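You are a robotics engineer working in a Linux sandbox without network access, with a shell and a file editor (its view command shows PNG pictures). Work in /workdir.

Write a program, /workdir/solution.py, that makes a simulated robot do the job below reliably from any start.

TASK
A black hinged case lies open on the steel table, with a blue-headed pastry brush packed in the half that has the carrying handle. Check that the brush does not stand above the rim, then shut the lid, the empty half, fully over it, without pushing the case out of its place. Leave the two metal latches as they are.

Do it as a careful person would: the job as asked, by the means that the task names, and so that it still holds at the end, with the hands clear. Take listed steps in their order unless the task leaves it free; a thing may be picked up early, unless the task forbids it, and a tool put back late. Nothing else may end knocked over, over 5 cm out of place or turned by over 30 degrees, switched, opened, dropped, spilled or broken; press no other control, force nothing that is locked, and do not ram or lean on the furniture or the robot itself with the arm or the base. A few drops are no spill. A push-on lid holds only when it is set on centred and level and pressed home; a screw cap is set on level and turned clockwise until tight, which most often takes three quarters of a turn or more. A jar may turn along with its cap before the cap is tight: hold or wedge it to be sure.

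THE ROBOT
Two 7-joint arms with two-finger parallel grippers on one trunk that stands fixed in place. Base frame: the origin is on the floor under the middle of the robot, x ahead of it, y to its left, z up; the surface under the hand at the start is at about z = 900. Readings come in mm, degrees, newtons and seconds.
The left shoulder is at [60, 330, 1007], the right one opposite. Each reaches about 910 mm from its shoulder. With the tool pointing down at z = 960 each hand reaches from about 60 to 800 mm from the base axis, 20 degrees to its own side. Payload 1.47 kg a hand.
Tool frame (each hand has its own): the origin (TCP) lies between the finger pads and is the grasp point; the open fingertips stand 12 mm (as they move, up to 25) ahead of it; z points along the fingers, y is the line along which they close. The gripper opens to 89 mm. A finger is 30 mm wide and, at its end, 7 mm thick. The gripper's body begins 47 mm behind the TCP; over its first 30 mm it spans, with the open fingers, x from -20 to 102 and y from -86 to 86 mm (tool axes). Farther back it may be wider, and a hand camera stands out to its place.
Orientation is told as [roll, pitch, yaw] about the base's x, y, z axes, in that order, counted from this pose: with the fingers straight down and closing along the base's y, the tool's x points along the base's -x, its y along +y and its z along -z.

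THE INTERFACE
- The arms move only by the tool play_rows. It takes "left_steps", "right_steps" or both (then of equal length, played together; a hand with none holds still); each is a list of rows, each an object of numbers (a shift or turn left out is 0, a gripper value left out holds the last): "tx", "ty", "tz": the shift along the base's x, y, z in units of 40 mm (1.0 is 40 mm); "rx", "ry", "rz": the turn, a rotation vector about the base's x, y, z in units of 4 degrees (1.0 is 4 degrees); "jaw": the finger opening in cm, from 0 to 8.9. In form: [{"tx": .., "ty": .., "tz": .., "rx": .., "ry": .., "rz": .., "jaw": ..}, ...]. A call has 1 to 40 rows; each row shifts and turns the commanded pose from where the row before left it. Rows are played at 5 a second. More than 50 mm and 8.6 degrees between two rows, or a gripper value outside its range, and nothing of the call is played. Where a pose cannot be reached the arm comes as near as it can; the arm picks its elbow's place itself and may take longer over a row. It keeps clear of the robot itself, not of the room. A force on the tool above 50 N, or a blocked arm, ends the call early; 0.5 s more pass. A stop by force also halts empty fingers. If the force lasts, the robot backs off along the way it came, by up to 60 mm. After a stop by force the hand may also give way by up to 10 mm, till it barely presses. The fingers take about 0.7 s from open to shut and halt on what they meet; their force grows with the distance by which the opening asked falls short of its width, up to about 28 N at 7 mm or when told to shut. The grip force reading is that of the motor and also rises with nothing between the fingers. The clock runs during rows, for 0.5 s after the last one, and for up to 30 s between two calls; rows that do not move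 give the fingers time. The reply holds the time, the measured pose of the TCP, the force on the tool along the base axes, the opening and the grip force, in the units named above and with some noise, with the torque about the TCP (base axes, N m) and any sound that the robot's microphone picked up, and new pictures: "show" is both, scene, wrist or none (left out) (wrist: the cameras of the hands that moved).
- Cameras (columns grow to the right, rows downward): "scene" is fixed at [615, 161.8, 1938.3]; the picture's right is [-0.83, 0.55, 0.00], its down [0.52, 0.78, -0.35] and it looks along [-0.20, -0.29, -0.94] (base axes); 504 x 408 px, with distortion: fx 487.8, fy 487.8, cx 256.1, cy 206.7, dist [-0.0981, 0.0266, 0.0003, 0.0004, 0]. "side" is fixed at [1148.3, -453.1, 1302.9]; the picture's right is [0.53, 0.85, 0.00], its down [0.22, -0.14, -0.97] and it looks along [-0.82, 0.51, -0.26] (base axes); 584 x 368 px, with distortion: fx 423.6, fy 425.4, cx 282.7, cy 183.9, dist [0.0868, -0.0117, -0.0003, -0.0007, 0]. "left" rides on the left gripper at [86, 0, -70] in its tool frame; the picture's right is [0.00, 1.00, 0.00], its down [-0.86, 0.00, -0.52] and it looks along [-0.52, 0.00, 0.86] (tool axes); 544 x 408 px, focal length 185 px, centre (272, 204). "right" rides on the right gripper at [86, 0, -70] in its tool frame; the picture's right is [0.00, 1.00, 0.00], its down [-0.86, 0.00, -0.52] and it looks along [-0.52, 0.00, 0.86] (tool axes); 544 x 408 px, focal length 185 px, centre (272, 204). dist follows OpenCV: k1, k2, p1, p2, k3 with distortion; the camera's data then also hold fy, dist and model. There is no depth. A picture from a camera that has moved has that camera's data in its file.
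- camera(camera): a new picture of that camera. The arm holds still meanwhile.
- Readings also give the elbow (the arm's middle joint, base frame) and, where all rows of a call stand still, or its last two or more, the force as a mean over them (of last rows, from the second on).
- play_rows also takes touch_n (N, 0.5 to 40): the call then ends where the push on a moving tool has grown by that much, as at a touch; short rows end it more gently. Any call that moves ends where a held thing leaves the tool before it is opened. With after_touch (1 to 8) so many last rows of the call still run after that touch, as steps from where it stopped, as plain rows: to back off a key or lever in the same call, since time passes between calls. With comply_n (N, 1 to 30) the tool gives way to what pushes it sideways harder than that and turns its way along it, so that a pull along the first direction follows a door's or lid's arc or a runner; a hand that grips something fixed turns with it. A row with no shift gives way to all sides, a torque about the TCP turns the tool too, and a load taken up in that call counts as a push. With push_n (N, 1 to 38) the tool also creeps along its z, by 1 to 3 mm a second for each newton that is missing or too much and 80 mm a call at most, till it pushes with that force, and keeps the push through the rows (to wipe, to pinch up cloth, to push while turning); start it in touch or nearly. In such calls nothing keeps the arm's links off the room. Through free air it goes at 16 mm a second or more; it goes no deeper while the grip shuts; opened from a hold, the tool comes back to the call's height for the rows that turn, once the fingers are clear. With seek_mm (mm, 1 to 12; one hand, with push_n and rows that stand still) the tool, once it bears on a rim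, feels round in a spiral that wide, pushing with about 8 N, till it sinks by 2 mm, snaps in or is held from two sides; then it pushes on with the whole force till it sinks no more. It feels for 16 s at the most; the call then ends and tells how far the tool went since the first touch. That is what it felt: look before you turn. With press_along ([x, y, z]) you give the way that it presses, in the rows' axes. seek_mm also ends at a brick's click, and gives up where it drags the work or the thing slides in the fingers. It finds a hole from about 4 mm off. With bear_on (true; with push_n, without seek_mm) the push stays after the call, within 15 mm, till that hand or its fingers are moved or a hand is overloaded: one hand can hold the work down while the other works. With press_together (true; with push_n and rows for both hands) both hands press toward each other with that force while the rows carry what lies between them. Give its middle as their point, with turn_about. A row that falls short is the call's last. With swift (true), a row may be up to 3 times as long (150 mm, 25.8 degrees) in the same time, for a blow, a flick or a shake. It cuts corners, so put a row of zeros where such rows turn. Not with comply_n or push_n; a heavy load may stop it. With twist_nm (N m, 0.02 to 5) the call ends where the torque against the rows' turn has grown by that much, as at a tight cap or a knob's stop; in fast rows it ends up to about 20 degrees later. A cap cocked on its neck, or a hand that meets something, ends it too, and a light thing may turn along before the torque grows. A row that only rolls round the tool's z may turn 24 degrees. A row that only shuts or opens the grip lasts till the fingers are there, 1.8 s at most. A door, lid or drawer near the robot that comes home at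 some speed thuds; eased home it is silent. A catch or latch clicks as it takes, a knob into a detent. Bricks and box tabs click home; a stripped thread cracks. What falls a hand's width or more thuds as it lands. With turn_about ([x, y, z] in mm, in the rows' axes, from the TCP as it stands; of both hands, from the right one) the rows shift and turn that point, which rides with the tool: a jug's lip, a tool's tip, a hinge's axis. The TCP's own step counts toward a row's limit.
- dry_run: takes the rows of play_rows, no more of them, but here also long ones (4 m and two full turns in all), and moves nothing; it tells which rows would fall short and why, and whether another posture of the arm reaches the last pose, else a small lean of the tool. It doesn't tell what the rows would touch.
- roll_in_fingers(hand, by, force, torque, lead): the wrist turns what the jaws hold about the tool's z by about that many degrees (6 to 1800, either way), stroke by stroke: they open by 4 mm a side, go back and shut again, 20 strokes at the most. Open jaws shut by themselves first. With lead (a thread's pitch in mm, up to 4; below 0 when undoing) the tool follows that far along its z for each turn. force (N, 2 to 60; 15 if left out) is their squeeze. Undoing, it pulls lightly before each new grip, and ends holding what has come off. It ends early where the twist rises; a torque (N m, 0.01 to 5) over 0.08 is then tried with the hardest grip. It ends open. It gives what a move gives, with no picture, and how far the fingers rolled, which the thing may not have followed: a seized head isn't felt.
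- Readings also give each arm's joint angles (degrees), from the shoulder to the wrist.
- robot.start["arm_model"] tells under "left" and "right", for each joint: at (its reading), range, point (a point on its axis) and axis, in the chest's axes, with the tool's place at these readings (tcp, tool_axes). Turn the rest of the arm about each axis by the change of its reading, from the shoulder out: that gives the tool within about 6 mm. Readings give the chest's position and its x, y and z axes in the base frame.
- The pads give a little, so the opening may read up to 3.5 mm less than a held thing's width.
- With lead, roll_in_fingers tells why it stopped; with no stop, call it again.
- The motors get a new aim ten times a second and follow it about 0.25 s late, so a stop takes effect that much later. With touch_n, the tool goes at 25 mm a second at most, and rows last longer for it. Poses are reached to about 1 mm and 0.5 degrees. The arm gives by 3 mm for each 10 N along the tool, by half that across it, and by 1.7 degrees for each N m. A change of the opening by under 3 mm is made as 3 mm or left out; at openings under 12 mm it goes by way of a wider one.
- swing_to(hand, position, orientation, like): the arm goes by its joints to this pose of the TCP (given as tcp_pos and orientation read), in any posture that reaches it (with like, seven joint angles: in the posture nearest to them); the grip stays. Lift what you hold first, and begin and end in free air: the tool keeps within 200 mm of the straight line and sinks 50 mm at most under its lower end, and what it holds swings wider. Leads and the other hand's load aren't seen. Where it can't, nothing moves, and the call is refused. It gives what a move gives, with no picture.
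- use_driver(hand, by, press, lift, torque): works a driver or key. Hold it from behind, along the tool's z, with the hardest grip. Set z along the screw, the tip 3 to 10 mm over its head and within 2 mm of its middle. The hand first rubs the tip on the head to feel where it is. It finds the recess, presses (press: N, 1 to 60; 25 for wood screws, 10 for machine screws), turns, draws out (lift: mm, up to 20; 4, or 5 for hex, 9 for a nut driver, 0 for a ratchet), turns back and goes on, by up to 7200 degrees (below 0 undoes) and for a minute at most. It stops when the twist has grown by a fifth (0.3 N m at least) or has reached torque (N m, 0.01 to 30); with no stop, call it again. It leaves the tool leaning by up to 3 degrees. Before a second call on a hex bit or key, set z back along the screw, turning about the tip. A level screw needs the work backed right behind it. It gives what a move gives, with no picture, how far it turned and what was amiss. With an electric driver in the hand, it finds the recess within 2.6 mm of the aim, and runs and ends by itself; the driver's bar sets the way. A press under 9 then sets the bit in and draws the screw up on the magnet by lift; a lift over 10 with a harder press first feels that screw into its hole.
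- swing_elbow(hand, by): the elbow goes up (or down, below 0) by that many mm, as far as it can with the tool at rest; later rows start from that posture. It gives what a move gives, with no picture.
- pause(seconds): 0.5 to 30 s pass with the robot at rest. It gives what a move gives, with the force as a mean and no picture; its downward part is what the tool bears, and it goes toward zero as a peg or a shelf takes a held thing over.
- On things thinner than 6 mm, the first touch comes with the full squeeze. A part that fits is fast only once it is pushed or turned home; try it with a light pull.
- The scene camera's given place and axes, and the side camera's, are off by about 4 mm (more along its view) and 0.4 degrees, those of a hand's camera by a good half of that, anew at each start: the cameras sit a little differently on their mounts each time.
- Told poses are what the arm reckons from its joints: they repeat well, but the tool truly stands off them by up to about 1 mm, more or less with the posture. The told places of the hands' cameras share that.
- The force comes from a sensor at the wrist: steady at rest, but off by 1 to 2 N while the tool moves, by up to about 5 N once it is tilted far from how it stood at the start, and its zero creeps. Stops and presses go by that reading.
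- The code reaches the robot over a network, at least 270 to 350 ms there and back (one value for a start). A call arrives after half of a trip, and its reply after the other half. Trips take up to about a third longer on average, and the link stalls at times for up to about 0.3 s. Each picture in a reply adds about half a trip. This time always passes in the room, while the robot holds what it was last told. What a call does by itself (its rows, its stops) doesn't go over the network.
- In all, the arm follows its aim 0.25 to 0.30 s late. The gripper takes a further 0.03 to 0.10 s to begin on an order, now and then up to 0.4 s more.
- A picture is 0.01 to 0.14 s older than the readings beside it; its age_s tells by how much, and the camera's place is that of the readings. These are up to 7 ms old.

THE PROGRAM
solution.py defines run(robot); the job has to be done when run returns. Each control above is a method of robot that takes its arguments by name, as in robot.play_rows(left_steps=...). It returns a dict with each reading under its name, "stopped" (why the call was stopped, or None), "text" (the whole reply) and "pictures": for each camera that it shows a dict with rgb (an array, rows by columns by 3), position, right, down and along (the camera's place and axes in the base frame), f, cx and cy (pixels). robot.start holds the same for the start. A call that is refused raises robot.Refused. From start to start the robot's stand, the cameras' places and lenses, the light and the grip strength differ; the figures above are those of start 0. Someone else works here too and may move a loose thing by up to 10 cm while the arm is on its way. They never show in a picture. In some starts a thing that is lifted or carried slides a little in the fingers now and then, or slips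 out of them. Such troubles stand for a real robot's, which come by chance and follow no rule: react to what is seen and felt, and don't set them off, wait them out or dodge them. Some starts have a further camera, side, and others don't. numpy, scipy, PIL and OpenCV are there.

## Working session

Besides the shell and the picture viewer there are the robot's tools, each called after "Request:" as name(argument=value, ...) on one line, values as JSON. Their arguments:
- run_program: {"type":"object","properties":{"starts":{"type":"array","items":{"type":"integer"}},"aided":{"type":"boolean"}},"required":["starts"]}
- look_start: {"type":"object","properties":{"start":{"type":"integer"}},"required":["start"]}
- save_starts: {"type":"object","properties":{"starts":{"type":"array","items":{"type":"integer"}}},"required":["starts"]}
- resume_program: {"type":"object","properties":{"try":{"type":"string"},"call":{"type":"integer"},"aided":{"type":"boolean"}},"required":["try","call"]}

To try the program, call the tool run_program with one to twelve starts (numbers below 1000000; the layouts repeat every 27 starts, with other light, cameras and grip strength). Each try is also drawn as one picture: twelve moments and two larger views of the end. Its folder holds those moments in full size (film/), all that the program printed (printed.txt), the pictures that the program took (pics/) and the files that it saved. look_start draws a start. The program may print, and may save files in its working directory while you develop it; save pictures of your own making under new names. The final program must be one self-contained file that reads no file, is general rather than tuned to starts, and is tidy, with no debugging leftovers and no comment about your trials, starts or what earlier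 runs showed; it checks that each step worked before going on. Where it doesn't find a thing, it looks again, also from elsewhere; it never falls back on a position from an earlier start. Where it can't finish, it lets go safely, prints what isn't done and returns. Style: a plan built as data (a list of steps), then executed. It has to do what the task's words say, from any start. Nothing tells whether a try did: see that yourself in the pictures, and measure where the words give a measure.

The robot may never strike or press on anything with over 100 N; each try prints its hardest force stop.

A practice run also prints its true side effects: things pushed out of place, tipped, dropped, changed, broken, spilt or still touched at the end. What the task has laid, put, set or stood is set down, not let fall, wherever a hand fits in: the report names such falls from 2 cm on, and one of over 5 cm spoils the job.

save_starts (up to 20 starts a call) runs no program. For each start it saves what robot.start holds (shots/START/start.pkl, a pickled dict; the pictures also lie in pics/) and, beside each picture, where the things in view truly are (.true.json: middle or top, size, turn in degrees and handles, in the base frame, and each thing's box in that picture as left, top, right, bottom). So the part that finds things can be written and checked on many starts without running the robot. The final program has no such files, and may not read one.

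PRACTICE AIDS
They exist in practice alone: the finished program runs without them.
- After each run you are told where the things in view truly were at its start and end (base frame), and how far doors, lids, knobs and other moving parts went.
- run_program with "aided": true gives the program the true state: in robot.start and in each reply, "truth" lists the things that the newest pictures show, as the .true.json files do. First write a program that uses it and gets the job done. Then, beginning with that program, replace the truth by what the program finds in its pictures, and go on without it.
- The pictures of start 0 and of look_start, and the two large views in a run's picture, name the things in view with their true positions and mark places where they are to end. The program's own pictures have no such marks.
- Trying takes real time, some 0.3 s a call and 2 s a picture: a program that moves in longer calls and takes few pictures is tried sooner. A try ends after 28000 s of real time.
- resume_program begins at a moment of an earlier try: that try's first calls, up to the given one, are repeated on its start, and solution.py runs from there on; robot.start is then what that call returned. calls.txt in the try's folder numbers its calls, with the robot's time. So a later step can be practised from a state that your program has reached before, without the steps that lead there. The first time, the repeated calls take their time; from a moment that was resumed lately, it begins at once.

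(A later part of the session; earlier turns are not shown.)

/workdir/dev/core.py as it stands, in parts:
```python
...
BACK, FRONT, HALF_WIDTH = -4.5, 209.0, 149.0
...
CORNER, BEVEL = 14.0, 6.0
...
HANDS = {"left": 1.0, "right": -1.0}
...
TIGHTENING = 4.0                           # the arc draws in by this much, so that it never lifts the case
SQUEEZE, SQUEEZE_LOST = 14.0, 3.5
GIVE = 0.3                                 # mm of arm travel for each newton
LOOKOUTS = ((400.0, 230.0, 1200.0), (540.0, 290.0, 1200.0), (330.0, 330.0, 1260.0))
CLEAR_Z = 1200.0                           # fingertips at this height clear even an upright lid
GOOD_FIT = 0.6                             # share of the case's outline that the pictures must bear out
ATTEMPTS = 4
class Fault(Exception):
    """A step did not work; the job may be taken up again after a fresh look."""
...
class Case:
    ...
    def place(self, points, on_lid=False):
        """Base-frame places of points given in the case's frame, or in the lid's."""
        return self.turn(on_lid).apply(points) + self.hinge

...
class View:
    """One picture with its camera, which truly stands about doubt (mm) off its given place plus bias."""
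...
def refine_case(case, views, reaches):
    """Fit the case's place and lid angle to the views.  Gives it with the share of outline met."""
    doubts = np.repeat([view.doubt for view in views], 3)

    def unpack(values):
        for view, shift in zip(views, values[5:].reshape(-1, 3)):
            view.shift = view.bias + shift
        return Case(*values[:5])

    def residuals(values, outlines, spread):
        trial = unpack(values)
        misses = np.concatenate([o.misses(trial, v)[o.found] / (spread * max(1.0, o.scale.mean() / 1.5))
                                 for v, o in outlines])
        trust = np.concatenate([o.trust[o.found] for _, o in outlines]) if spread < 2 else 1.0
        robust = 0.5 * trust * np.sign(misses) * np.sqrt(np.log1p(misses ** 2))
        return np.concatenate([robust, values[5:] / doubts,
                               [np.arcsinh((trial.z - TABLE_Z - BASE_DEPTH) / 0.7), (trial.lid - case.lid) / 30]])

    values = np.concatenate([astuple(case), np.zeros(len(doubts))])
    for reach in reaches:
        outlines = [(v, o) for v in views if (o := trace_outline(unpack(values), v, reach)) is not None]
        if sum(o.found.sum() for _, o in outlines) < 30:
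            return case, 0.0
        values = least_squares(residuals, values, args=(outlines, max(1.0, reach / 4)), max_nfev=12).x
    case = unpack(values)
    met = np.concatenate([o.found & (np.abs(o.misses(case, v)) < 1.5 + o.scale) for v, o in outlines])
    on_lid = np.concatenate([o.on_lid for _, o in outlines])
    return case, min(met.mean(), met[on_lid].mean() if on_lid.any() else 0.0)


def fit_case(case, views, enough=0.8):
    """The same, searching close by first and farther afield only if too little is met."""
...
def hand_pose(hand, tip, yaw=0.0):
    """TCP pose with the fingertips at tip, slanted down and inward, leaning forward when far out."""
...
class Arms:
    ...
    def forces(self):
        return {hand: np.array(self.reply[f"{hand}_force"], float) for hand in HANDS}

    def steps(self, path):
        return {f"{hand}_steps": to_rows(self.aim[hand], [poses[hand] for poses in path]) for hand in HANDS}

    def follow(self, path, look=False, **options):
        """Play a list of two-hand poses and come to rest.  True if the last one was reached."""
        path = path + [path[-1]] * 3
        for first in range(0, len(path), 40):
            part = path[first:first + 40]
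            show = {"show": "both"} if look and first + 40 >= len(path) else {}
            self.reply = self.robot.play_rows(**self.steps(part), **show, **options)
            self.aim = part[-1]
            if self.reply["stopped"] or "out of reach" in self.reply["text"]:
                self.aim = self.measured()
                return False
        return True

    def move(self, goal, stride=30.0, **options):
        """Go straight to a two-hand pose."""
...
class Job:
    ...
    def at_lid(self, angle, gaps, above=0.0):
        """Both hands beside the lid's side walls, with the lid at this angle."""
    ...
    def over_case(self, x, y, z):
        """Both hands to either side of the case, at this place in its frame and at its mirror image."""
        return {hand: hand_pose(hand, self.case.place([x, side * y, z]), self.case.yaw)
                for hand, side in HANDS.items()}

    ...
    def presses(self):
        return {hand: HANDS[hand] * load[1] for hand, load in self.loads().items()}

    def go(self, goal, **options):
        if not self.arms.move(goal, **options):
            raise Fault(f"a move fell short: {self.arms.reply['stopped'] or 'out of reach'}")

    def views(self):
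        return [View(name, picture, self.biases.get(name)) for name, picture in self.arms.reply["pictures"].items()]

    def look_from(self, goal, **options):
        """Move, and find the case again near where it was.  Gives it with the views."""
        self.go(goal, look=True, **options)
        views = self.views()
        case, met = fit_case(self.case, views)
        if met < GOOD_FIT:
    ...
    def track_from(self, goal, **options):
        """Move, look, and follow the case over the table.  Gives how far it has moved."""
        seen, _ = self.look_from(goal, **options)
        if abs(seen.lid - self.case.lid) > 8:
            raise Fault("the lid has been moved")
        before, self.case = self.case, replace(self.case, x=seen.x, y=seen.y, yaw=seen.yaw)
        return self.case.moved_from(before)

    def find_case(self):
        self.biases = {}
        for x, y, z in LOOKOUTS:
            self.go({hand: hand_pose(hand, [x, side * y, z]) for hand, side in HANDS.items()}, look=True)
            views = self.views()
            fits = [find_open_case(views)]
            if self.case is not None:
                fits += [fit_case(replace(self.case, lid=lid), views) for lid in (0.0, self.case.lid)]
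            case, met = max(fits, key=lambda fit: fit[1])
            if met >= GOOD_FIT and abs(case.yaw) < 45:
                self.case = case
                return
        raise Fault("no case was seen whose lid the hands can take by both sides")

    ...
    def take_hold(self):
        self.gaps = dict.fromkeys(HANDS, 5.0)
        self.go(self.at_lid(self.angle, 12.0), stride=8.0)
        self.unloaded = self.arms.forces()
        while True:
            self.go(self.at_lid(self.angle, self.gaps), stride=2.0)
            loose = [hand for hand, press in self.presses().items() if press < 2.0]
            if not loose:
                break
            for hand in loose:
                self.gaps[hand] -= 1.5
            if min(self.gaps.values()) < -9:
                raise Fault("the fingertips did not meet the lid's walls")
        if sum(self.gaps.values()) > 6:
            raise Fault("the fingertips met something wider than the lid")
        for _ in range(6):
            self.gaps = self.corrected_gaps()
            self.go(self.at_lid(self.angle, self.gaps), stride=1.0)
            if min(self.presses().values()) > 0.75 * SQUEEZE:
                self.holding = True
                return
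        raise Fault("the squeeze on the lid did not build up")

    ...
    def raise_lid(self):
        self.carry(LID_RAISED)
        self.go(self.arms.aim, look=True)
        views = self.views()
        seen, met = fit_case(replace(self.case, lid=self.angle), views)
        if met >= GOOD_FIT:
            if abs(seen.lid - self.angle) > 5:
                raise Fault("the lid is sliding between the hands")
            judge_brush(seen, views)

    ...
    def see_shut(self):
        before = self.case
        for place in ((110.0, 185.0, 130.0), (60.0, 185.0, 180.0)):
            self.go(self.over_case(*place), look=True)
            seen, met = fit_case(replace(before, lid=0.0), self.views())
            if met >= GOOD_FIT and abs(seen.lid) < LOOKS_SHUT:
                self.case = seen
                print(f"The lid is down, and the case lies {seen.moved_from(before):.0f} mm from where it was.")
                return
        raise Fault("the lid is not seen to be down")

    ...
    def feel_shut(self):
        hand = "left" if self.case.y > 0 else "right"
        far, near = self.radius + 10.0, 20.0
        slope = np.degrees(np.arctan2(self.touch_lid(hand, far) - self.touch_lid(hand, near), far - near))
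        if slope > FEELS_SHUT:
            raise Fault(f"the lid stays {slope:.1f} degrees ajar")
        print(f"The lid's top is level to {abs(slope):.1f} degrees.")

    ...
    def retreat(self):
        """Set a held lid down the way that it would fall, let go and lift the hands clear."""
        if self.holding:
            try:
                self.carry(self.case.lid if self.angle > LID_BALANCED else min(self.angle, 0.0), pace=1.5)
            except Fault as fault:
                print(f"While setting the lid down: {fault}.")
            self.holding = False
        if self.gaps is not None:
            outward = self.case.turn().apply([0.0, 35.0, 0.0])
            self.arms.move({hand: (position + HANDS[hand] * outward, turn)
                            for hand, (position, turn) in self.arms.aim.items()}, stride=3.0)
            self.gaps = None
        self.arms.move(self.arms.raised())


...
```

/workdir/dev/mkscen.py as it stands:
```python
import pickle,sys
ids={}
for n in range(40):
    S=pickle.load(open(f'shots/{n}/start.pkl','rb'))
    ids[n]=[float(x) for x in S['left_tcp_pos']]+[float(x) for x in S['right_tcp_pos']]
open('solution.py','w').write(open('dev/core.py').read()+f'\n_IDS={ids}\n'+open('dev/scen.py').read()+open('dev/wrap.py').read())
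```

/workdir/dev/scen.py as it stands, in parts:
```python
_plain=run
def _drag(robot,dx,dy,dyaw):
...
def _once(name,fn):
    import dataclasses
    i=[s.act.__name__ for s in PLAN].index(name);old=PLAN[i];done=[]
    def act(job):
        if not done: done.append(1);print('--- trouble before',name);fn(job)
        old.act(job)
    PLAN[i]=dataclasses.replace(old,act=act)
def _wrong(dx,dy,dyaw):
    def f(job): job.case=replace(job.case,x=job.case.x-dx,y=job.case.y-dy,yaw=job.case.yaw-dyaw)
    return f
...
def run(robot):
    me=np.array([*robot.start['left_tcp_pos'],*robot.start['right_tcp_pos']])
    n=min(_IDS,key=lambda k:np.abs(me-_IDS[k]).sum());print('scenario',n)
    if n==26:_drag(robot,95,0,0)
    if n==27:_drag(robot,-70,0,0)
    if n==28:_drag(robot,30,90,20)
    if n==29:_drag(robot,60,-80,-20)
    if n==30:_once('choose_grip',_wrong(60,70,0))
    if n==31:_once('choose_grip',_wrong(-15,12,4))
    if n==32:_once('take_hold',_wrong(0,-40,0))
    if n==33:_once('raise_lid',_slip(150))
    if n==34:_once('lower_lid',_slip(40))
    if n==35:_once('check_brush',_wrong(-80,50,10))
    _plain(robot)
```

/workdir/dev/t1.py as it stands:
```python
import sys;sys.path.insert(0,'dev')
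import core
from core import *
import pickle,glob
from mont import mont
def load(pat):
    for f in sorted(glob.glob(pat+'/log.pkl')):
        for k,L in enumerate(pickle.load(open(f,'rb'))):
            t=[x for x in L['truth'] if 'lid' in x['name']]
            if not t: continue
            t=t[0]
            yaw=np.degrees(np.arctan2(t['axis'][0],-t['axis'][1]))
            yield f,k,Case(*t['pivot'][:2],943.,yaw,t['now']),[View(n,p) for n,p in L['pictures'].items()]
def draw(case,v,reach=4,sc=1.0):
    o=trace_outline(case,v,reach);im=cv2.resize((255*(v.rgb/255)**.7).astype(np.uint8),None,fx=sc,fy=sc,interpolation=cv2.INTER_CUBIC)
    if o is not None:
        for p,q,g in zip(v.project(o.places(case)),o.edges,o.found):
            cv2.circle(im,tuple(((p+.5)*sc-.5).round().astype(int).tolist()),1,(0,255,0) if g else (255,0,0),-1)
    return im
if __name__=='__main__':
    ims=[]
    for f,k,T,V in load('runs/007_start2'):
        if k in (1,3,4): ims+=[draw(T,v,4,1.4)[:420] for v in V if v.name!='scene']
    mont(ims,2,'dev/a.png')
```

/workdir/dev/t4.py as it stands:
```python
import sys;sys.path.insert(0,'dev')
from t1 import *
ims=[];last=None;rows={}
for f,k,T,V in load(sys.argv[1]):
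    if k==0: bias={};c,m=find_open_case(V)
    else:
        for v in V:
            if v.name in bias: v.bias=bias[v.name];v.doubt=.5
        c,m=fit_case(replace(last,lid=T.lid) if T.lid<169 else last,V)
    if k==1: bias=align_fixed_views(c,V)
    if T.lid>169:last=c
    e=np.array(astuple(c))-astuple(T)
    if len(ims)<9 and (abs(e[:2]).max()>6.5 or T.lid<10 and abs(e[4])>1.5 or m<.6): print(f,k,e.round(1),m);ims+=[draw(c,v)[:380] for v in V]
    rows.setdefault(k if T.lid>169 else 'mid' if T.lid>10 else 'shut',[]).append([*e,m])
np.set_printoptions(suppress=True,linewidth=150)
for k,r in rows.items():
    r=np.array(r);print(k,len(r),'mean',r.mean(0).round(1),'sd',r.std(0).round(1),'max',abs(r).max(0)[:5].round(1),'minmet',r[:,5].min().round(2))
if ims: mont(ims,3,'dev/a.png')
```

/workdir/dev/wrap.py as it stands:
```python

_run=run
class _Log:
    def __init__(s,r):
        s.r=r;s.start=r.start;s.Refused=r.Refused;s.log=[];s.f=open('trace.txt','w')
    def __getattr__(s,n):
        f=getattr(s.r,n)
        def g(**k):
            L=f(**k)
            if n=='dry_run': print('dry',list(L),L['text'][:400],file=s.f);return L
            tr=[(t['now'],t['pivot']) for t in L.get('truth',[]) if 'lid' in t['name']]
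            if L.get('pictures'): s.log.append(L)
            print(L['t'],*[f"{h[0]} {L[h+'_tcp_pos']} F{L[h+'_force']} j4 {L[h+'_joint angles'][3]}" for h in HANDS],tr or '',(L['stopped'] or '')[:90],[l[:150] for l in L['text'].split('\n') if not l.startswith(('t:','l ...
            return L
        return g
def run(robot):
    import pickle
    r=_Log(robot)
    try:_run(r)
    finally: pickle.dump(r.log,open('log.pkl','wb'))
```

```bash
cd /workdir; python - <<'EOF'
import pickle,numpy as np
R=pickle.load(open('dev/t7.pkl','rb'))
for r in R:
    if r[3]>12 and min(r[4],r[5])>.45: print(r[0][5:17],r[1],r[2],np.round(r[3:],2))
print()
for r in R:
    if r[2]==(0,0) and min(r[4],r[5])<.8: print(r[0][5:17],r[1],r[2],np.round(r[3:],2))
print()
for r in R:
    if 6<r[3]<=12: print(r[0][5:17],r[1],r[2],np.round(r[3:],2))
EOF
```

```text
010_start15/ 2 (0, 40) [12.66  0.5   0.95  0.39  0.28  0.95]

010_start12/ 2 (0, 0) [2.16 0.81 0.74 0.87 0.96 0.78]
010_start13/ 3 (0, 0) [4.6  0.79 0.97 0.83 1.   1.  ]
010_start18/ 2 (0, 0) [3.44 0.69 0.85 0.66 0.66 1.  ]
010_start18/ 3 (0, 0) [3.35 0.73 0.97 0.67 0.66 1.  ]

010_start11/ 1 (-35, 0) [9.62 0.56 0.13 0.73 0.83 0.  ]
010_start11/ 1 (35, 0) [8.12 0.78 0.63 0.81 1.   1.  ]
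010_start11/ 1 (0, 40) [6.21 0.55 0.89 0.5  0.21 1.  ]
010_start11/ 2 (-35, 0) [8.74 0.6  0.   0.92 0.8  0.  ]
010_start11/ 2 (-70, 0) [11.11  0.5   0.    0.92  0.8   0.  ]
010_start12/ 1 (35, 0) [10.51  0.7   0.06  0.82  0.79  0.06]
010_start13/ 1 (0, 40) [8.55 0.62 0.91 0.7  1.   1.  ]
010_start13/ 2 (-70, 0) [8.53 0.57 0.38 0.82 0.94 0.71]
010_start13/ 2 (70, 0) [9.51 0.66 0.33 0.84 0.91 0.57]
010_start13/ 3 (0, 40) [11.9   0.25  0.91  0.1   0.18  0.86]
010_start14/ 1 (35, 0) [10.16  0.86  0.49  0.95  1.    1.  ]
010_start14/ 2 (-35, 0) [9.31 0.6  0.   0.92 0.79 0.  ]
010_start14/ 2 (-70, 0) [8.56 0.5  0.05 0.89 0.79 0.  ]
010_start15/ 1 (35, 0) [6.48 0.72 0.06 0.91 0.8  0.  ]
010_start15/ 1 (70, 0) [11.46  0.68  0.06  0.9   0.8   0.1 ]
010_start16/ 2 (0, 40) [10.73  0.56  0.95  0.48  0.49  1.  ]
010_start16/ 3 (-35, 0) [11.27  0.62  0.    0.81  0.75  0.  ]
010_start19/ 1 (-35, 0) [6.68 0.85 0.74 0.97 1.   1.  ]
010_start19/ 1 (35, 0) [9.8  0.81 0.3  0.93 0.88 0.4 ]
010_start19/ 1 (70, 0) [8.96 0.81 0.3  0.93 0.88 0.4 ]
010_start19/ 1 (0, 40) [7.77 0.42 0.96 0.51 0.22 0.95]
010_start19/ 3 (-35, 0) [9.8  0.66 0.   0.9  0.8  0.  ]
010_start19/ 3 (0, 40) [9.66 0.26 1.   0.13 0.21 1.  ]
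010_start20/ 2 (-70, 0) [7.07 0.57 0.4  0.87 0.87 0.38]
010_start21/ 1 (-35, 0) [11.    0.82  0.43  0.94  1.    1.  ]
010_start21/ 1 (35, 0) [10.66  0.75  0.11  0.88  0.78  0.1 ]
010_start21/ 1 (0, 40) [8.07 0.73 0.98 0.68 1.   1.  ]
010_start21/ 2 (70, 0) [6.02 0.58 0.88 0.87 1.   1.  ]
010_start21/ 2 (0, 40) [6.13 0.28 0.88 0.87 1.   1.  ]
010_start21/ 3 (-35, 0) [9.79 0.59 0.41 0.83 0.86 0.3 ]
010_start23/ 1 (0, 40) [6.61 0.84 1.   0.81 1.   1.  ]
010_start23/ 3 (0, 40) [9.92 0.24 0.97 0.14 0.2  1.  ]
010_start24/ 1 (0, 40) [10.85  0.54  0.91  0.46  0.24  0.82]
```

```bash
cd /workdir; grep -n "dry\|reach" runs/011_start29/trace.txt | cut -c1-520 | head; grep -n "dry" runs/011_start26/trace.txt | cut -c1-400;  tail -22 runs/011_start29/trace.txt | cut -c1-170; sed -n 4,22p runs/011_start32/trace.txt | cut -c1-170
```

```text
3:dry ['stopped', 'text', 'every row is in reach', 'truth', 'pictures'] every row is in reach
20:dry ['stopped', 'text', 'left hand would fall short', 'truth', 'pictures'] left hand would fall short: row 18, 19, 20, 21, 22, 23, 24, 25, 26 (row 18: joint 1 at its end (1 is at the shoulder); short by 6.0 mm and 0.0 degrees; no clear posture reaches the last pose from here; it does with the tool turned by [-12.0, -18.0, 21.0] degrees about the base axes)
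21:dry ['stopped', 'text', 'left hand would fall short', 'truth', 'pictures'] left hand would fall short: row 22, 23, 24, 25, 26 (row 22: joint 1 at its end (1 is at the shoulder); short by 20.0 mm and 1.0 degrees; no clear posture reaches the last pose from here; it does with the tool turned by [-12.0, -18.0, 21.0] degrees about the base axes)
22:dry ['stopped', 'text', 'every row is in reach', 'truth', 'pictures'] every row is in reach
57:153.9 l [798.5, 116.3, 1019.7] F[-1.2, 2.0, -1.0] j4 24.3 r [664.1, -281.7, 1049.9] F[0.4, -0.3, 0.0] j4 108.4 [(-0.0, [629.0, -49.0, 942.0])]  ['left hand out of reach, approached as far as the arm can: row 3 (row 3: the arm is stretched; short by 30.0 mm and 0.0 degrees)']
60:176.3 l [782.6, 129.5, 1083.6] F[-0.7, 2.3, -0.8] j4 19.5 r [669.5, -282.5, 1078.1] F[0.3, -0.2, 0.2] j4 104.7 [(-0.0, [629.0, -49.0, 942.0])]  ['left hand out of reach, approached as far as the arm can: row 15 (row 15: the arm is stretched; short by 18.0 mm and 1.0 degrees)']
63:197.5 l [783.5, 128.6, 1082.8] F[-0.9, 2.0, -0.4] j4 21.3 r [669.2, -282.5, 1079.2] F[0.2, -0.2, 0.0] j4 104.6 [(-0.0, [629.0, -49.0, 942.0])]  ['left hand out of reach, approached as far as the arm can: row 15 (row 15: the arm is stretched; short by 16.0 mm and 1.0 degrees)']
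66:218.3 l [782.5, 128.1, 1083.3] F[-0.9, 2.2, -0.4] j4 22.1 r [669.2, -282.8, 1079.2] F[0.5, -0.4, 0.0] j4 104.4 [(-0.0, [629.0, -49.0, 942.0])]  ['left hand out of reach, approached as far as the arm can: row 15 (row 15: the arm is stretched; short by 16.0 mm and 1.0 degrees)']
3:dry ['stopped', 'text', 'every row is in reach', 'truth', 'pictures'] every row is in reach
20:dry ['stopped', 'text', 'every row is in reach', 'truth', 'pictures'] every row is in reach
131.5 l [795.2, 84.8, 972.7] F[5.0, 14.5, -3.2] j4 44.6 r [685.5, -252.2, 972.0] F[-5.6, -12.4, -0.4] j4 110.4 [(3.5, [629.0, -48.0, 942.0])]  
133.3 l [795.3, 84.6, 971.2] F[3.9, 15.5, -2.6] j4 44.5 r [685.8, -252.2, 970.9] F[-4.7, -12.3, -1.2] j4 110.4 [(2.8, [629.0, -48.0, 942.0])]  
135.2 l [795.3, 84.6, 970.0] F[3.7, 15.5, -2.5] j4 44.5 r [685.8, -252.4, 969.4] F[-5.0, -12.7, -0.7] j4 110.3 [(2.2, [629.0, -48.0, 942.0])]  
137.0 l [795.7, 84.5, 968.8] F[4.3, 14.4, -1.9] j4 44.7 r [686.0, -252.4, 968.5] F[-2.7, -12.1, -0.9] j4 110.4 [(1.7, [629.0, -48.0, 942.0])]  
138.8 l [795.5, 84.6, 967.2] F[3.9, 15.0, -3.0] j4 44.8 r [686.6, -252.5, 966.4] F[-5.5, -12.6, -0.5] j4 110.3 [(0.8, [629.0, -49.0, 942.0])]  
140.6 l [795.8, 84.4, 966.0] F[3.9, 15.4, -2.9] j4 44.7 r [686.8, -252.6, 965.4] F[-5.5, -13.6, -0.4] j4 110.3 [(0.3, [629.0, -49.0, 942.0])]  
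142.4 l [796.2, 84.5, 965.4] F[1.7, 15.6, -1.8] j4 43.9 r [686.9, -252.7, 964.7] F[-5.8, -12.6, 0.7] j4 110.3 [(-0.0, [629.0, -49.0, 942.0])]  
144.2 l [796.2, 84.5, 965.3] F[2.9, 15.9, -0.1] j4 44.5 r [687.0, -252.7, 964.7] F[-6.3, -13.7, 1.9] j4 110.3 [(-0.0, [629.0, -49.0, 942.0])]  
146.3 l [796.5, 84.4, 965.3] F[0.8, 15.8, 1.0] j4 43.8 r [687.0, -252.8, 964.6] F[-4.5, -12.5, 3.7] j4 110.4 [(-0.0, [630.0, -49.0, 942.0])]  
150.1 l [797.1, 87.0, 962.0] F[-0.9, 1.9, -1.1] j4 41.5 r [681.5, -256.6, 962.0] F[0.7, -0.3, 0.0] j4 110.9 [(-0.0, [629.0, -49.0, 942.0])]  
152.3 l [804.3, 110.2, 962.2] F[-1.2, 1.7, -0.9] j4 36.0 r [673.6, -279.1, 961.7] F[0.7, -0.6, 0.1] j4 112.0 [(-0.0, [629.0, -49.0, 942.0])]  
153.9 l [798.5, 116.3, 1019.7] F[-1.2, 2.0, -1.0] j4 24.3 r [664.1, -281.7, 1049.9] F[0.4, -0.3, 0.0] j4 108.4 [(-0.0, [629.0, -49.0, 942.0])]  ['left hand out of reach, 
158.2 l [559.9, 117.2, 1206.4] F[-0.8, 1.4, -0.6] j4 96.1 r [559.3, -284.4, 1205.5] F[0.5, -0.4, -0.1] j4 88.2 [(-0.0, [629.0, -49.0, 942.0])]  
161.2 l [401.3, 258.4, 1206.5] F[-0.8, 1.5, -0.3] j4 112.4 r [401.2, -259.0, 1205.8] F[0.4, -0.3, -0.5] j4 109.9 [(-0.0, [629.0, -49.0, 942.0])]  
176.3 l [782.6, 129.5, 1083.6] F[-0.7, 2.3, -0.8] j4 19.5 r [669.5, -282.5, 1078.1] F[0.3, -0.2, 0.2] j4 104.7 [(-0.0, [629.0, -49.0, 942.0])]  ['left hand out of reach, 
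180.2 l [558.9, 130.1, 1205.4] F[-0.6, 1.4, -0.5] j4 96.8 r [559.8, -284.4, 1206.8] F[0.2, -0.8, -0.3] j4 88.0 [(-0.0, [629.0, -49.0, 942.0])]  
183.0 l [400.2, 258.9, 1206.0] F[-0.9, 1.7, -0.5] j4 112.4 r [400.3, -258.5, 1206.9] F[0.6, -0.4, -0.2] j4 109.3 [(-0.0, [629.0, -49.0, 942.0])]  
197.5 l [783.5, 128.6, 1082.8] F[-0.9, 2.0, -0.4] j4 21.3 r [669.2, -282.5, 1079.2] F[0.2, -0.2, 0.0] j4 104.6 [(-0.0, [629.0, -49.0, 942.0])]  ['left hand out of reach, 
201.4 l [558.9, 129.1, 1206.1] F[-0.5, 1.6, -0.6] j4 96.5 r [559.6, -284.3, 1206.9] F[0.4, -0.3, -0.6] j4 87.6 [(-0.0, [629.0, -49.0, 942.0])]  
204.2 l [400.2, 258.0, 1206.0] F[-0.8, 1.5, -0.4] j4 112.4 r [400.4, -259.0, 1206.1] F[0.4, -0.5, -0.7] j4 109.0 [(-0.0, [629.0, -49.0, 942.0])]  
218.3 l [782.5, 128.1, 1083.3] F[-0.9, 2.2, -0.4] j4 22.1 r [669.2, -282.8, 1079.2] F[0.5, -0.4, 0.0] j4 104.4 [(-0.0, [629.0, -49.0, 942.0])]  ['left hand out of reach, 
222.2 l [560.3, 128.8, 1205.8] F[-0.5, 1.2, -0.5] j4 96.2 r [558.9, -284.1, 1205.4] F[0.8, -0.6, -0.5] j4 88.4 [(-0.0, [629.0, -49.0, 942.0])]  
20.9 l [387.7, 238.4, 1029.5] F[-0.8, 0.4, 1.2] j4 140.0 r [390.1, -175.9, 1029.2] F[0.2, -0.1, -0.2] j4 141.7 [(170.0, [565.0, 30.0, 943.0])]  
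26.5 l [387.5, 232.0, 959.0] F[-1.2, 0.3, 1.2] j4 147.3 r [389.7, -171.1, 958.7] F[0.1, 0.2, -0.2] j4 148.4 [(170.0, [565.0, 30.0, 943.0])]  
30.8 l [388.0, 259.4, 958.6] F[-1.1, 0.1, 1.3] j4 145.8 r [389.0, -118.6, 958.8] F[-1.0, -2.4, -0.2] j4 147.7 [(170.0, [570.0, 47.0, 943.0])]  
33.1 l [387.9, 252.7, 958.7] F[-1.0, 0.3, 1.3] j4 146.2 r [389.5, -111.7, 958.9] F[-0.7, -2.8, 0.7] j4 147.5 [(170.0, [572.0, 51.0, 943.0])]  
34.8 l [388.2, 251.3, 958.5] F[-1.2, 0.5, 1.2] j4 146.2 r [389.4, -110.1, 958.8] F[0.1, -2.8, -0.3] j4 147.5 [(170.0, [572.0, 51.0, 943.0])]  
36.5 l [388.6, 249.8, 958.6] F[-1.0, 0.3, 1.3] j4 146.3 r [389.3, -109.0, 959.3] F[0.5, -2.1, -0.2] j4 147.5 [(170.0, [572.0, 52.0, 943.0])]  
38.3 l [388.4, 248.7, 959.0] F[-1.9, 2.3, 0.9] j4 146.3 r [389.2, -107.9, 959.2] F[-1.2, -3.5, 0.4] j4 147.4 [(170.0, [572.0, 53.0, 943.0])]  
39.9 l [388.6, 248.8, 959.2] F[0.2, 2.9, 0.1] j4 146.4 r [389.3, -107.5, 959.2] F[-1.8, -5.3, 0.4] j4 147.3 [(170.0, [572.0, 53.0, 943.0])]  
42.0 l [388.6, 248.9, 959.3] F[0.5, 7.4, -0.8] j4 146.5 r [389.1, -107.0, 959.2] F[-2.8, -9.3, 0.8] j4 147.3 [(170.0, [572.0, 53.0, 943.0])]  
44.1 l [389.1, 248.9, 959.3] F[-1.5, 13.0, -1.1] j4 146.4 r [389.5, -106.8, 959.3] F[-3.0, -12.7, 0.7] j4 147.3 [(170.0, [573.0, 53.0, 943.0])]  
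45.8 l [389.5, 249.1, 959.3] F[-0.6, 13.6, -1.3] j4 146.4 r [389.7, -106.5, 959.4] F[-3.4, -14.8, 0.8] j4 147.3 [(170.0, [573.0, 53.0, 943.0])]  
48.7 l [401.8, 249.4, 1014.3] F[-1.5, 13.7, 3.9] j4 139.7 r [400.5, -105.9, 1007.0] F[-1.0, -14.1, -0.5] j4 141.7 [(153.6, [574.0, 55.0, 942.0])]  
51.6 l [427.9, 249.6, 1060.4] F[-0.8, 13.1, 4.1] j4 131.3 r [428.4, -106.0, 1053.5] F[-1.9, -15.0, -5.4] j4 133.2 [(138.2, [579.0, 57.0, 945.0])]  
54.5 l [466.0, 249.8, 1095.9] F[-0.8, 11.1, 4.5] j4 122.0 r [467.1, -105.2, 1089.0] F[-1.5, -12.9, -5.5] j4 124.0 [(123.4, [586.0, 61.0, 946.0])]  
56.2 l [466.0, 249.8, 1095.8] F[-0.7, 11.2, 4.4] j4 122.0 r [467.1, -105.2, 1089.0] F[-1.5, -12.8, -5.6] j4 124.0 [(123.4, [586.0, 61.0, 946.0])]  
61.5 l [428.3, 250.0, 1058.8] F[0.3, 15.6, 1.4] j4 131.8 r [430.2, -104.7, 1055.9] F[1.1, -14.8, -3.3] j4 133.4 [(138.1, [581.0, 62.0, 942.0])]  
65.4 l [400.9, 249.9, 1010.2] F[0.1, 16.3, -3.1] j4 140.5 r [404.2, -105.1, 1013.4] F[1.9, -16.1, 1.3] j4 141.4 [(154.3, [579.0, 61.0, 942.0])]  
69.3 l [389.7, 250.3, 959.1] F[-1.8, 18.7, -3.1] j4 146.4 r [392.8, -104.5, 964.4] F[-1.1, -17.0, 8.1] j4 146.9 [(170.0, [577.0, 62.0, 943.0])]  
73.2 l [388.3, 276.7, 958.8] F[-1.0, 0.2, 1.3] j4 144.6 r [389.2, -131.7, 959.1] F[-0.1, 0.1, -0.1] j4 148.0 [(170.0, [577.0, 62.0, 943.0])]  
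```

View /workdir/runs/011_start29/film.png

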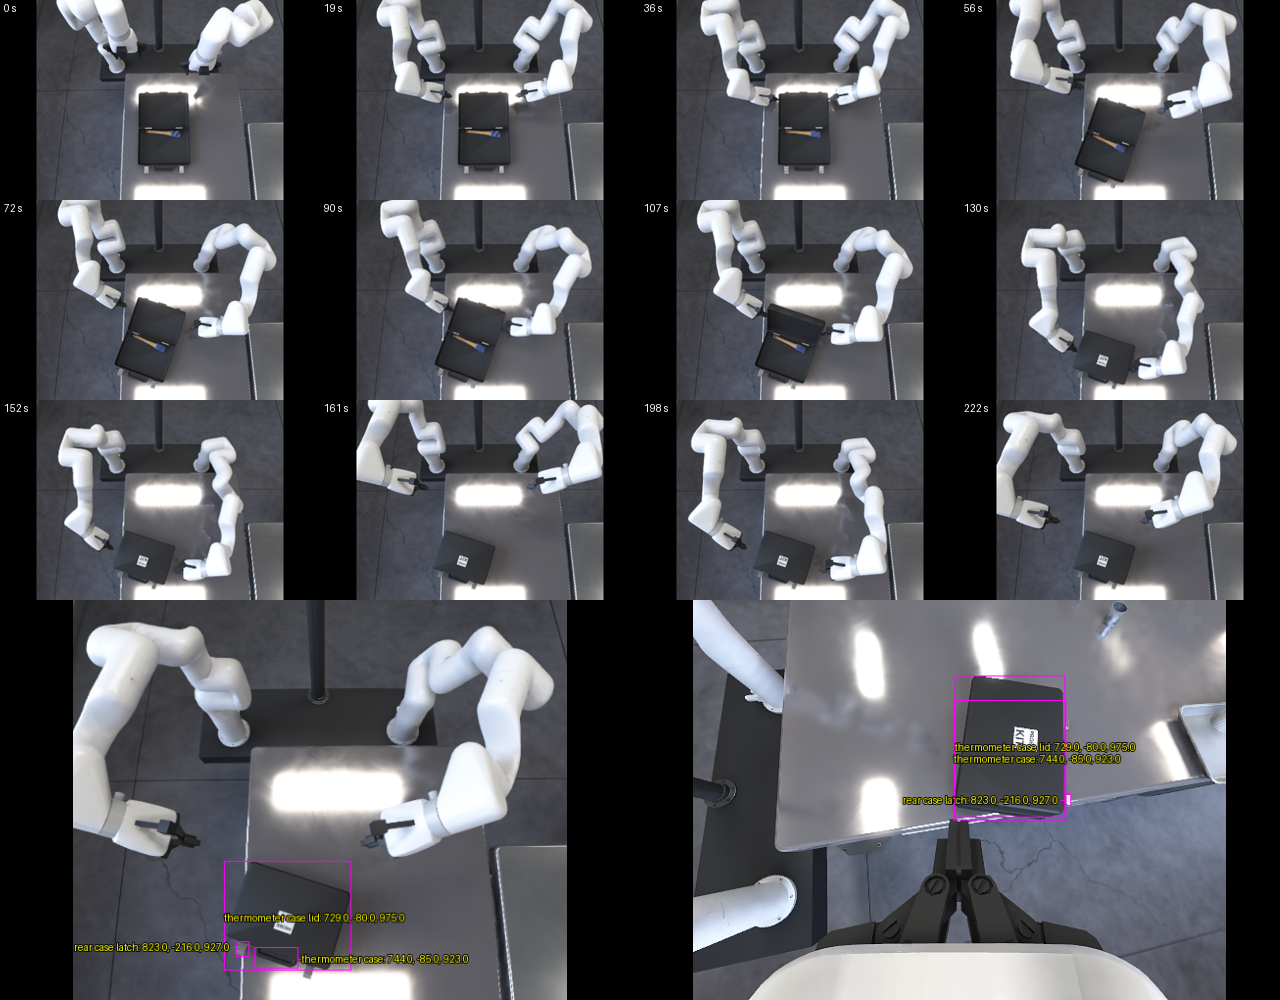

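```bash
cd /workdir; python - <<'EOF'
p='dev/core.py';s=open(p).read()
def rep(a,b):
    global s
    assert s.count(a)==1,a
    s=s.replace(a,b)
rep('''    """Fit the case's place and lid angle to the views.  Gives it with the share of outline met."""
''','''    """Fit the case's place and lid angle to the views.

    Gives it with the share of its outline that is met: of the whole, the lid or the two ends,
    whichever is least, as the long sides alone also fit a case that lies farther along.
    """
''')
rep('''    return case, min(met.mean(), met[on_lid].mean() if on_lid.any() else 0.0)
''','''    at_ends = np.concatenate([np.abs(o.points[:, 1]) < HALF_WIDTH - CORNER for _, o in outlines])
    return case, min(share.mean() if share.size else 0.0 for share in (met, met[on_lid], met[at_ends]))
''')
rep('''GOOD_FIT = 0.6                             #''','''FAR_X = 700.0                              # the hands look from no farther out than this
GOOD_FIT = 0.55                            #''')
rep('''SQUEEZE, SQUEEZE_LOST = 14.0, 3.5
''','''TOUCH, SQUEEZE, SQUEEZE_LOST = 2.0, 14.0, 3.5
''')
rep('''        """Both hands to either side of the case, at this place in its frame and at its mirror image."""
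''','''        """Both hands to either side of the case, at this place in its frame and at its mirror image."""
        x -= max(0.0, *(self.case.place([x, side * y, z])[0] - FAR_X for side in HANDS.values()))
''')
rep('''        self.gaps = dict.fromkeys(HANDS, 5.0)
        self.go(self.at_lid(self.angle, 12.0), stride=8.0)
        self.unloaded = self.arms.forces()
        while True:
            self.go(self.at_lid(self.angle, self.gaps), stride=2.0)
            loose = [hand for hand, press in self.presses().items() if press < 2.0]
''','''        self.gaps = dict.fromkeys(HANDS, 5.0)
        self.unloaded = self.arms.forces()
        for gap in (18.0, 11.0):
            self.go(self.at_lid(self.angle, gap), stride=4.0)
            if max(self.presses().values()) > TOUCH:
                raise Fault("a fingertip met the lid too soon")
        self.unloaded = self.arms.forces()
        while True:
            self.go(self.at_lid(self.angle, self.gaps), stride=2.0)
            loose = [hand for hand, press in self.presses().items() if press < TOUCH]
''')
rep('''        hand = "left" if self.case.y > 0 else "right"
''','''        hand = "left" if self.case.place([FRONT, 0.0, 0.0])[1] > 0 else "right"
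''')
rep('''            except Fault as fault:
                print(f"While setting the lid down: {fault}.")
''','''            except (Fault, self.arms.robot.Refused) as trouble:
                print(f"While setting the lid down: {trouble}.")
''')
open(p,'w').write(s)
EOF
(python dev/t4.py 'runs/00[789]*' > dev/o1.txt & python dev/t4.py 'runs/010*' > dev/o2.txt; wait); cat dev/o1.txt dev/o2.txt
```

```text
runs/008_start9/log.pkl 5 [0.6 3.  0.1 0.3 2.4] 0.9514563106796117
0 12 mean [-1.3  0.4 -0.4 -0.  -0.   0.9] sd [1.1 1.9 0.4 0.1 0.4 0.1] max [2.5 3.6 1.7 0.3 0.7] minmet 0.85
1 12 mean [-1.3  1.  -0.4 -0.   0.1  0.9] sd [1.2 1.5 0.6 0.1 0.5 0. ] max [3.4 3.2 2.3 0.2 1.1] minmet 0.81
2 12 mean [-1.4  1.1 -0.1  0.   0.9  0.8] sd [1.3 1.4 0.1 0.3 1.1 0.1] max [3.2 3.1 0.2 0.5 3.3] minmet 0.7
3 12 mean [-1.5  1.  -0.   0.   1.4  0.9] sd [1.1 1.5 0.  0.3 1.1 0.1] max [3.2 3.2 0.1 0.5 3.5] minmet 0.75
mid 12 mean [-0.7  0.5 -0.5 -0.1  0.1  0.9] sd [1.8 1.5 0.8 0.2 0.2 0. ] max [3.4 3.4 3.1 0.5 0.4] minmet 0.81
shut 14 mean [ 0.4  0.8  0.  -0.   0.1  0.9] sd [1.6 1.9 0.2 0.2 0.8 0. ] max [3.7 3.9 0.4 0.5 2.4] minmet 0.86
4 2 mean [-1.7  2.7 -0.   0.4  0.8  0.9] sd [1.6 0.4 0.  0.1 0.2 0. ] max [3.2 3.  0.  0.5 1. ] minmet 0.91
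0 12 mean [-1.4  1.5 -0.1  0.  -0.1  1. ] sd [1.9 1.2 0.2 0.1 0.2 0.1] max [4.1 3.8 0.4 0.2 0.6] minmet 0.82
1 12 mean [-1.4  1.7 -0.2  0.   0.2  0.9] sd [2.5 1.3 0.2 0.1 0.3 0.1] max [4.7 3.7 0.7 0.2 0.6] minmet 0.8
2 12 mean [-1.   1.8 -0.  -0.   0.4  0.8] sd [2.4 1.3 0.  0.3 2.  0.1] max [4.2 3.4 0.1 0.4 5.4] minmet 0.69
3 12 mean [-1.5  1.7 -0.   0.   1.3  0.9] sd [2.3 1.3 0.  0.3 0.7 0.1] max [4.4 3.3 0.1 0.4 1.9] minmet 0.73
mid 12 mean [-1.4  1.5 -0.1  0.   0.2  1. ] sd [2.5 1.3 0.2 0.2 0.5 0. ] max [5.1 3.3 0.5 0.3 0.9] minmet 0.89
shut 12 mean [-0.1  2.  -0.  -0.   0.1  0.9] sd [2.6 1.5 0.3 0.2 0.1 0. ] max [5.2 4.  0.6 0.4 0.4] minmet 0.87
```

```bash
cd /workdir; python - <<'EOF'
p='dev/core.py';s=open(p).read()
a='''        if abs(seen.lid - self.case.lid) > 8:
            raise Fault("the lid has been moved")
'''
assert a in s
s=s.replace(a,'')
open(p,'w').write(s)
p='dev/scen.py';s=open(p).read()
s=s.replace("    _plain(robot)","""    if n==36:_once('choose_grip',_wrong(40,0,0))
    if n==37:_once('choose_grip',_wrong(-45,0,0))
    if n==38:
        global BRUSH_THICKNESS
        BRUSH_THICKNESS=70.
    if n==39:_drag(robot,70,70,28)
    _plain(robot)""")
open(p,'w').write(s)
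EOF
python dev/mkscen.py
```

```text
(no output)
```

Request:
run_program(starts=[29,32,36,37,38,39], aided=true)

```text
start 29: the program ran to its end; ended at 185 s after 68 calls; force stops 0; side effects: black case was pushed out of place; picture: runs/012_start29/film.png
truly, at the start (base frame, mm): thermometer case lid middle [456.0, 30.0, 929.0], turned to 170.0 degrees (shut 0.0, open 170.0); pastry brush middle [589.0, 28.0, 909.0], turned 84.0 degrees
truly, at the end (base frame, mm): thermometer case lid middle [729.0, -79.0, 975.0], turned to -0.0 degrees (shut 0.0, open 170.0); pastry brush middle [652.0, -56.0, 909.0], turned 66.0 degrees; thermometer case middle [744.0, -84.0, 923.0], turned -49.0 degrees; rear case latch middle [823.0, -215.0, 927.0], turned to 80.0 degrees (shut 0.0, open 80.0)
truly, parts that move: thermometer case lid turns from 0 (shut) to 170 (open) degrees: 170 at the start, -0 to 170 on the way, -0 at the end; rear case latch turns from 0 (shut) to 80 (open) degrees: 80 at the start, 80 to 80 on the way, 80 at the end; front case latch turns from 0 (shut) to 80 (open) degrees: 80 at the start, 80 to 80 on the way, 80 at the end
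scenario 29
The top of the brush is 19 mm below the rim.
drag True
--- dragged by 60 -80 -20
The top of the brush is 21 mm below the rim.
The top of the brush is 20 mm below the rim.
The lid is down, and the case lies 7 mm from where it was.
The lid's top is level to 0.2 degrees.
Done: the lid is shut over the brush and the hands are clear.

start 32: the program ran to its end; ended at 165 s after 52 calls; force stops 0; side effects: none; picture: runs/012_start32/film.png
truly, at the start (base frame, mm): thermometer case lid middle [456.0, 30.0, 929.0], turned to 170.0 degrees (shut 0.0, open 170.0)
truly, at the end (base frame, mm): thermometer case lid middle [677.0, 39.0, 975.0], turned to -0.0 degrees (shut 0.0, open 170.0); pastry brush middle [597.0, 43.0, 909.0], turned 80.0 degrees; thermometer case middle [693.0, 38.0, 923.0], turned -2.0 degrees; front case latch middle [815.0, 130.0, 927.0], turned to 80.0 degrees (shut 0.0, open 80.0); rear case latch middle [801.0, -70.0, 927.0], turned to 80.0 degrees (shut 0.0, open 80.0)
truly, parts that move: thermometer case lid turns from 0 (shut) to 170 (open) degrees: 170 at the start, -0 to 170 on the way, -0 at the end; rear case latch turns from 0 (shut) to 80 (open) degrees: 80 at the start, 80 to 80 on the way, 80 at the end; front case latch turns from 0 (shut) to 80 (open) degrees: 80 at the start, 80 to 80 on the way, 80 at the end
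scenario 32
The top of the brush is 19 mm below the rim.
--- trouble before take_hold
Could not take hold of the lid: a fingertip met the lid too soon.
The top of the brush is 17 mm below the rim.
The top of the brush is 21 mm below the rim.
The lid is down, and the case lies 6 mm from where it was.
The lid's top is level to 0.3 degrees.
Done: the lid is shut over the brush and the hands are clear.

start 36: the program ran to its end; ended at 153 s after 49 calls; force stops 0; side effects: none; picture: runs/012_start36/film.png
truly, at the start (base frame, mm): thermometer case lid middle [456.0, -70.0, 929.0], turned to 170.0 degrees (shut 0.0, open 170.0)
truly, at the end (base frame, mm): thermometer case lid middle [669.0, -67.0, 975.0], turned to -0.0 degrees (shut 0.0, open 170.0); pastry brush middle [590.0, -69.0, 909.0], turned 84.0 degrees; thermometer case middle [686.0, -67.0, 923.0], turned 2.0 degrees; rear case latch middle [801.0, -167.0, 927.0], turned to 80.0 degrees (shut 0.0, open 80.0); front case latch middle [801.0, 33.0, 927.0], turned to 80.0 degrees (shut 0.0, open 80.0)
truly, parts that move: thermometer case lid turns from 0 (shut) to 170 (open) degrees: 170 at the start, -0 to 170 on the way, -0 at the end; rear case latch turns from 0 (shut) to 80 (open) degrees: 80 at the start, 80 to 80 on the way, 80 at the end; front case latch turns from 0 (shut) to 80 (open) degrees: 80 at the start, 80 to 80 on the way, 80 at the end
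scenario 36
The top of the brush is 20 mm below the rim.
--- trouble before choose_grip
Could not reach beside the lid: the case is no longer as it was.
The top of the brush is 21 mm below the rim.
The top of the brush is 20 mm below the rim.
The lid is down, and the case lies 4 mm from where it was.
The lid's top is level to 0.1 degrees.
Done: the lid is shut over the brush and the hands are clear.

start 37: the program ran to its end; ended at 148 s after 49 calls; force stops 0; side effects: none; picture: runs/012_start37/film.png
truly, at the start (base frame, mm): thermometer case lid middle [456.0, -20.0, 929.0], turned to 170.0 degrees (shut 0.0, open 170.0); pastry brush middle [589.0, -22.0, 909.0], turned 84.0 degrees
truly, at the end (base frame, mm): thermometer case lid middle [670.0, -19.0, 975.0], turned to -0.0 degrees (shut 0.0, open 170.0); pastry brush middle [590.0, -21.0, 909.0], turned 84.0 degrees; thermometer case middle [686.0, -19.0, 923.0], turned 2.0 degrees; rear case latch middle [802.0, -118.0, 927.0], turned to 80.0 degrees (shut 0.0, open 80.0); front case latch middle [801.0, 82.0, 927.0], turned to 80.0 degrees (shut 0.0, open 80.0)
truly, parts that move: thermometer case lid turns from 0 (shut) to 170 (open) degrees: 170 at the start, -0 to 170 on the way, -0 at the end; rear case latch turns from 0 (shut) to 80 (open) degrees: 80 at the start, 80 to 80 on the way, 80 at the end; front case latch turns from 0 (shut) to 80 (open) degrees: 80 at the start, 80 to 80 on the way, 80 at the end
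scenario 37
The top of the brush is 19 mm below the rim.
--- trouble before choose_grip
Could not reach beside the lid: the case is no longer as it was.
The top of the brush is 20 mm below the rim.
The top of the brush is 21 mm below the rim.
The lid is down, and the case lies 3 mm from where it was.
The lid's top is level to 0.1 degrees.
Done: the lid is shut over the brush and the hands are clear.

start 38: the program ran to its end; ended at 75 s after 12 calls; force stops 0; side effects: none; picture: runs/012_start38/film.png
truly, at the start (base frame, mm): thermometer case lid middle [456.0, 30.0, 929.0], turned to 170.0 degrees (shut 0.0, open 170.0); pastry brush middle [589.0, 28.0, 909.0], turned 84.0 degrees
truly, at the end (base frame, mm): thermometer case lid middle [456.0, 30.0, 929.0], turned to 170.0 degrees (shut 0.0, open 170.0); pastry brush middle [589.0, 28.0, 909.0], turned 84.0 degrees; thermometer case middle [685.0, 30.0, 923.0], turned 0.0 degrees; rear case latch middle [800.0, -70.0, 927.0], turned to 80.0 degrees (shut 0.0, open 80.0); front case latch middle [800.0, 130.0, 927.0], turned to 80.0 degrees (shut 0.0, open 80.0)
truly, parts that move: thermometer case lid turns from 0 (shut) to 170 (open) degrees: 170 at the start, 170 to 170 on the way, 170 at the end; rear case latch turns from 0 (shut) to 80 (open) degrees: 80 at the start, 80 to 80 on the way, 80 at the end; front case latch turns from 0 (shut) to 80 (open) degrees: 80 at the start, 80 to 80 on the way, 80 at the end
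scenario 38
Could not check that the brush is below the rim: the brush stands 9 mm above the rim.
Could not check that the brush is below the rim: the brush stands 10 mm above the rim.
Could not check that the brush is below the rim: the brush stands 10 mm above the rim.
Could not check that the brush is below the rim: the brush stands 10 mm above the rim.
Not done: check that the brush is below the rim; choose where to hold the lid; reach beside the lid; take hold of the lid; raise the lid and look at the brush again; lower the lid; ease the lid home; let go of the lid; see that the lid is down; feel that the lid is fully shut.

start 39: the program ran to its end; ended at 131 s after 29 calls; force stops 0; side effects: black case was pushed out of place; picture: runs/012_start39/film.png
truly, at the start (base frame, mm): thermometer case lid middle [456.0, -20.0, 929.0], turned to 170.0 degrees (shut 0.0, open 170.0); pastry brush middle [589.0, -22.0, 909.0], turned 84.0 degrees
truly, at the end (base frame, mm): thermometer case lid middle [538.0, -7.0, 929.0], turned to 170.0 degrees (shut 0.0, open 170.0); pastry brush middle [659.0, 48.0, 909.0], turned 109.0 degrees; thermometer case middle [744.0, 90.0, 923.0], turned 25.0 degrees; front case latch middle [806.0, 230.0, 927.0], turned to 80.0 degrees (shut 0.0, open 80.0)
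truly, parts that move: thermometer case lid turns from 0 (shut) to 170 (open) degrees: 170 at the start, 170 to 170 on the way, 170 at the end; rear case latch turns from 0 (shut) to 80 (open) degrees: 80 at the start, 80 to 80 on the way, 80 at the end; front case latch turns from 0 (shut) to 80 (open) degrees: 80 at the start, 80 to 80 on the way, 80 at the end
scenario 39
The top of the brush is 21 mm below the rim.
drag True
--- dragged by 70 70 28
Could not check that the brush is below the rim: a move fell short: out of reach.
Could not check that the brush is below the rim: a move fell short: out of reach.
Could not check that the brush is below the rim: a move fell short: out of reach.
Could not check that the brush is below the rim: a move fell short: out of reach.
Not done: check that the brush is below the rim; choose where to hold the lid; reach beside the lid; take hold of the lid; raise the lid and look at the brush again; lower the lid; ease the lid home; let go of the lid; see that the lid is down; feel that the lid is fully shut.
```

```bash
cd /workdir; python - <<'EOF'
p='dev/core.py';s=open(p).read()
def rep(a,b):
    global s
    assert s.count(a)==1,a
    s=s.replace(a,b)
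rep('''    def follow(self, path, look=False, **options):''','''    def follow(self, path, **options):''')
rep('''            show = {"show": "both"} if look and first + 40 >= len(path) else {}
            self.reply = self.robot.play_rows(**self.steps(part), **show, **options)
''','''            self.reply = self.robot.play_rows(**self.steps(part), **options)
''')
rep('''    def views(self):
        return [View(name, picture, self.biases.get(name)) for name, picture in self.arms.reply["pictures"].items()]

    def look_from(self, goal, **options):
        """Move, and find the case again near where it was.  Gives it with the views."""
        self.go(goal, look=True, **options)
        views = self.views()
''','''    def views_from(self, goal, **options):
        """Move as near to a pose as the arms reach, and take pictures."""
        self.arms.move(goal, show="both", **options)
        if self.arms.reply["stopped"]:
            raise Fault(f"a move fell short: {self.arms.reply['stopped']}")
        return [View(name, picture, self.biases.get(name)) for name, picture in self.arms.reply["pictures"].items()]

    def look_from(self, goal, **options):
        """Move, and find the case again near where it was.  Gives it with the views."""
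        views = self.views_from(goal, **options)
''')
rep('''            self.go({hand: hand_pose(hand, [x, side * y, z]) for hand, side in HANDS.items()}, look=True)
            views = self.views()
''','''            views = self.views_from({hand: hand_pose(hand, [x, side * y, z]) for hand, side in HANDS.items()})
''')
rep('''        self.go(self.arms.aim, look=True)
        views = self.views()
''','''        views = self.views_from(self.arms.aim)
''')
rep('''            self.go(self.over_case(*place), look=True)
            seen, met = fit_case(replace(before, lid=0.0), self.views())
''','''            seen, met = fit_case(replace(before, lid=0.0), self.views_from(self.over_case(*place)))
''')
open(p,'w').write(s)
EOF
grep -n "look=\|self.views()" dev/core.py; python -m pyflakes dev/core.py 2>&1 | head; python dev/mkscen.py
```

```text
python3.13: No module named pyflakes
```

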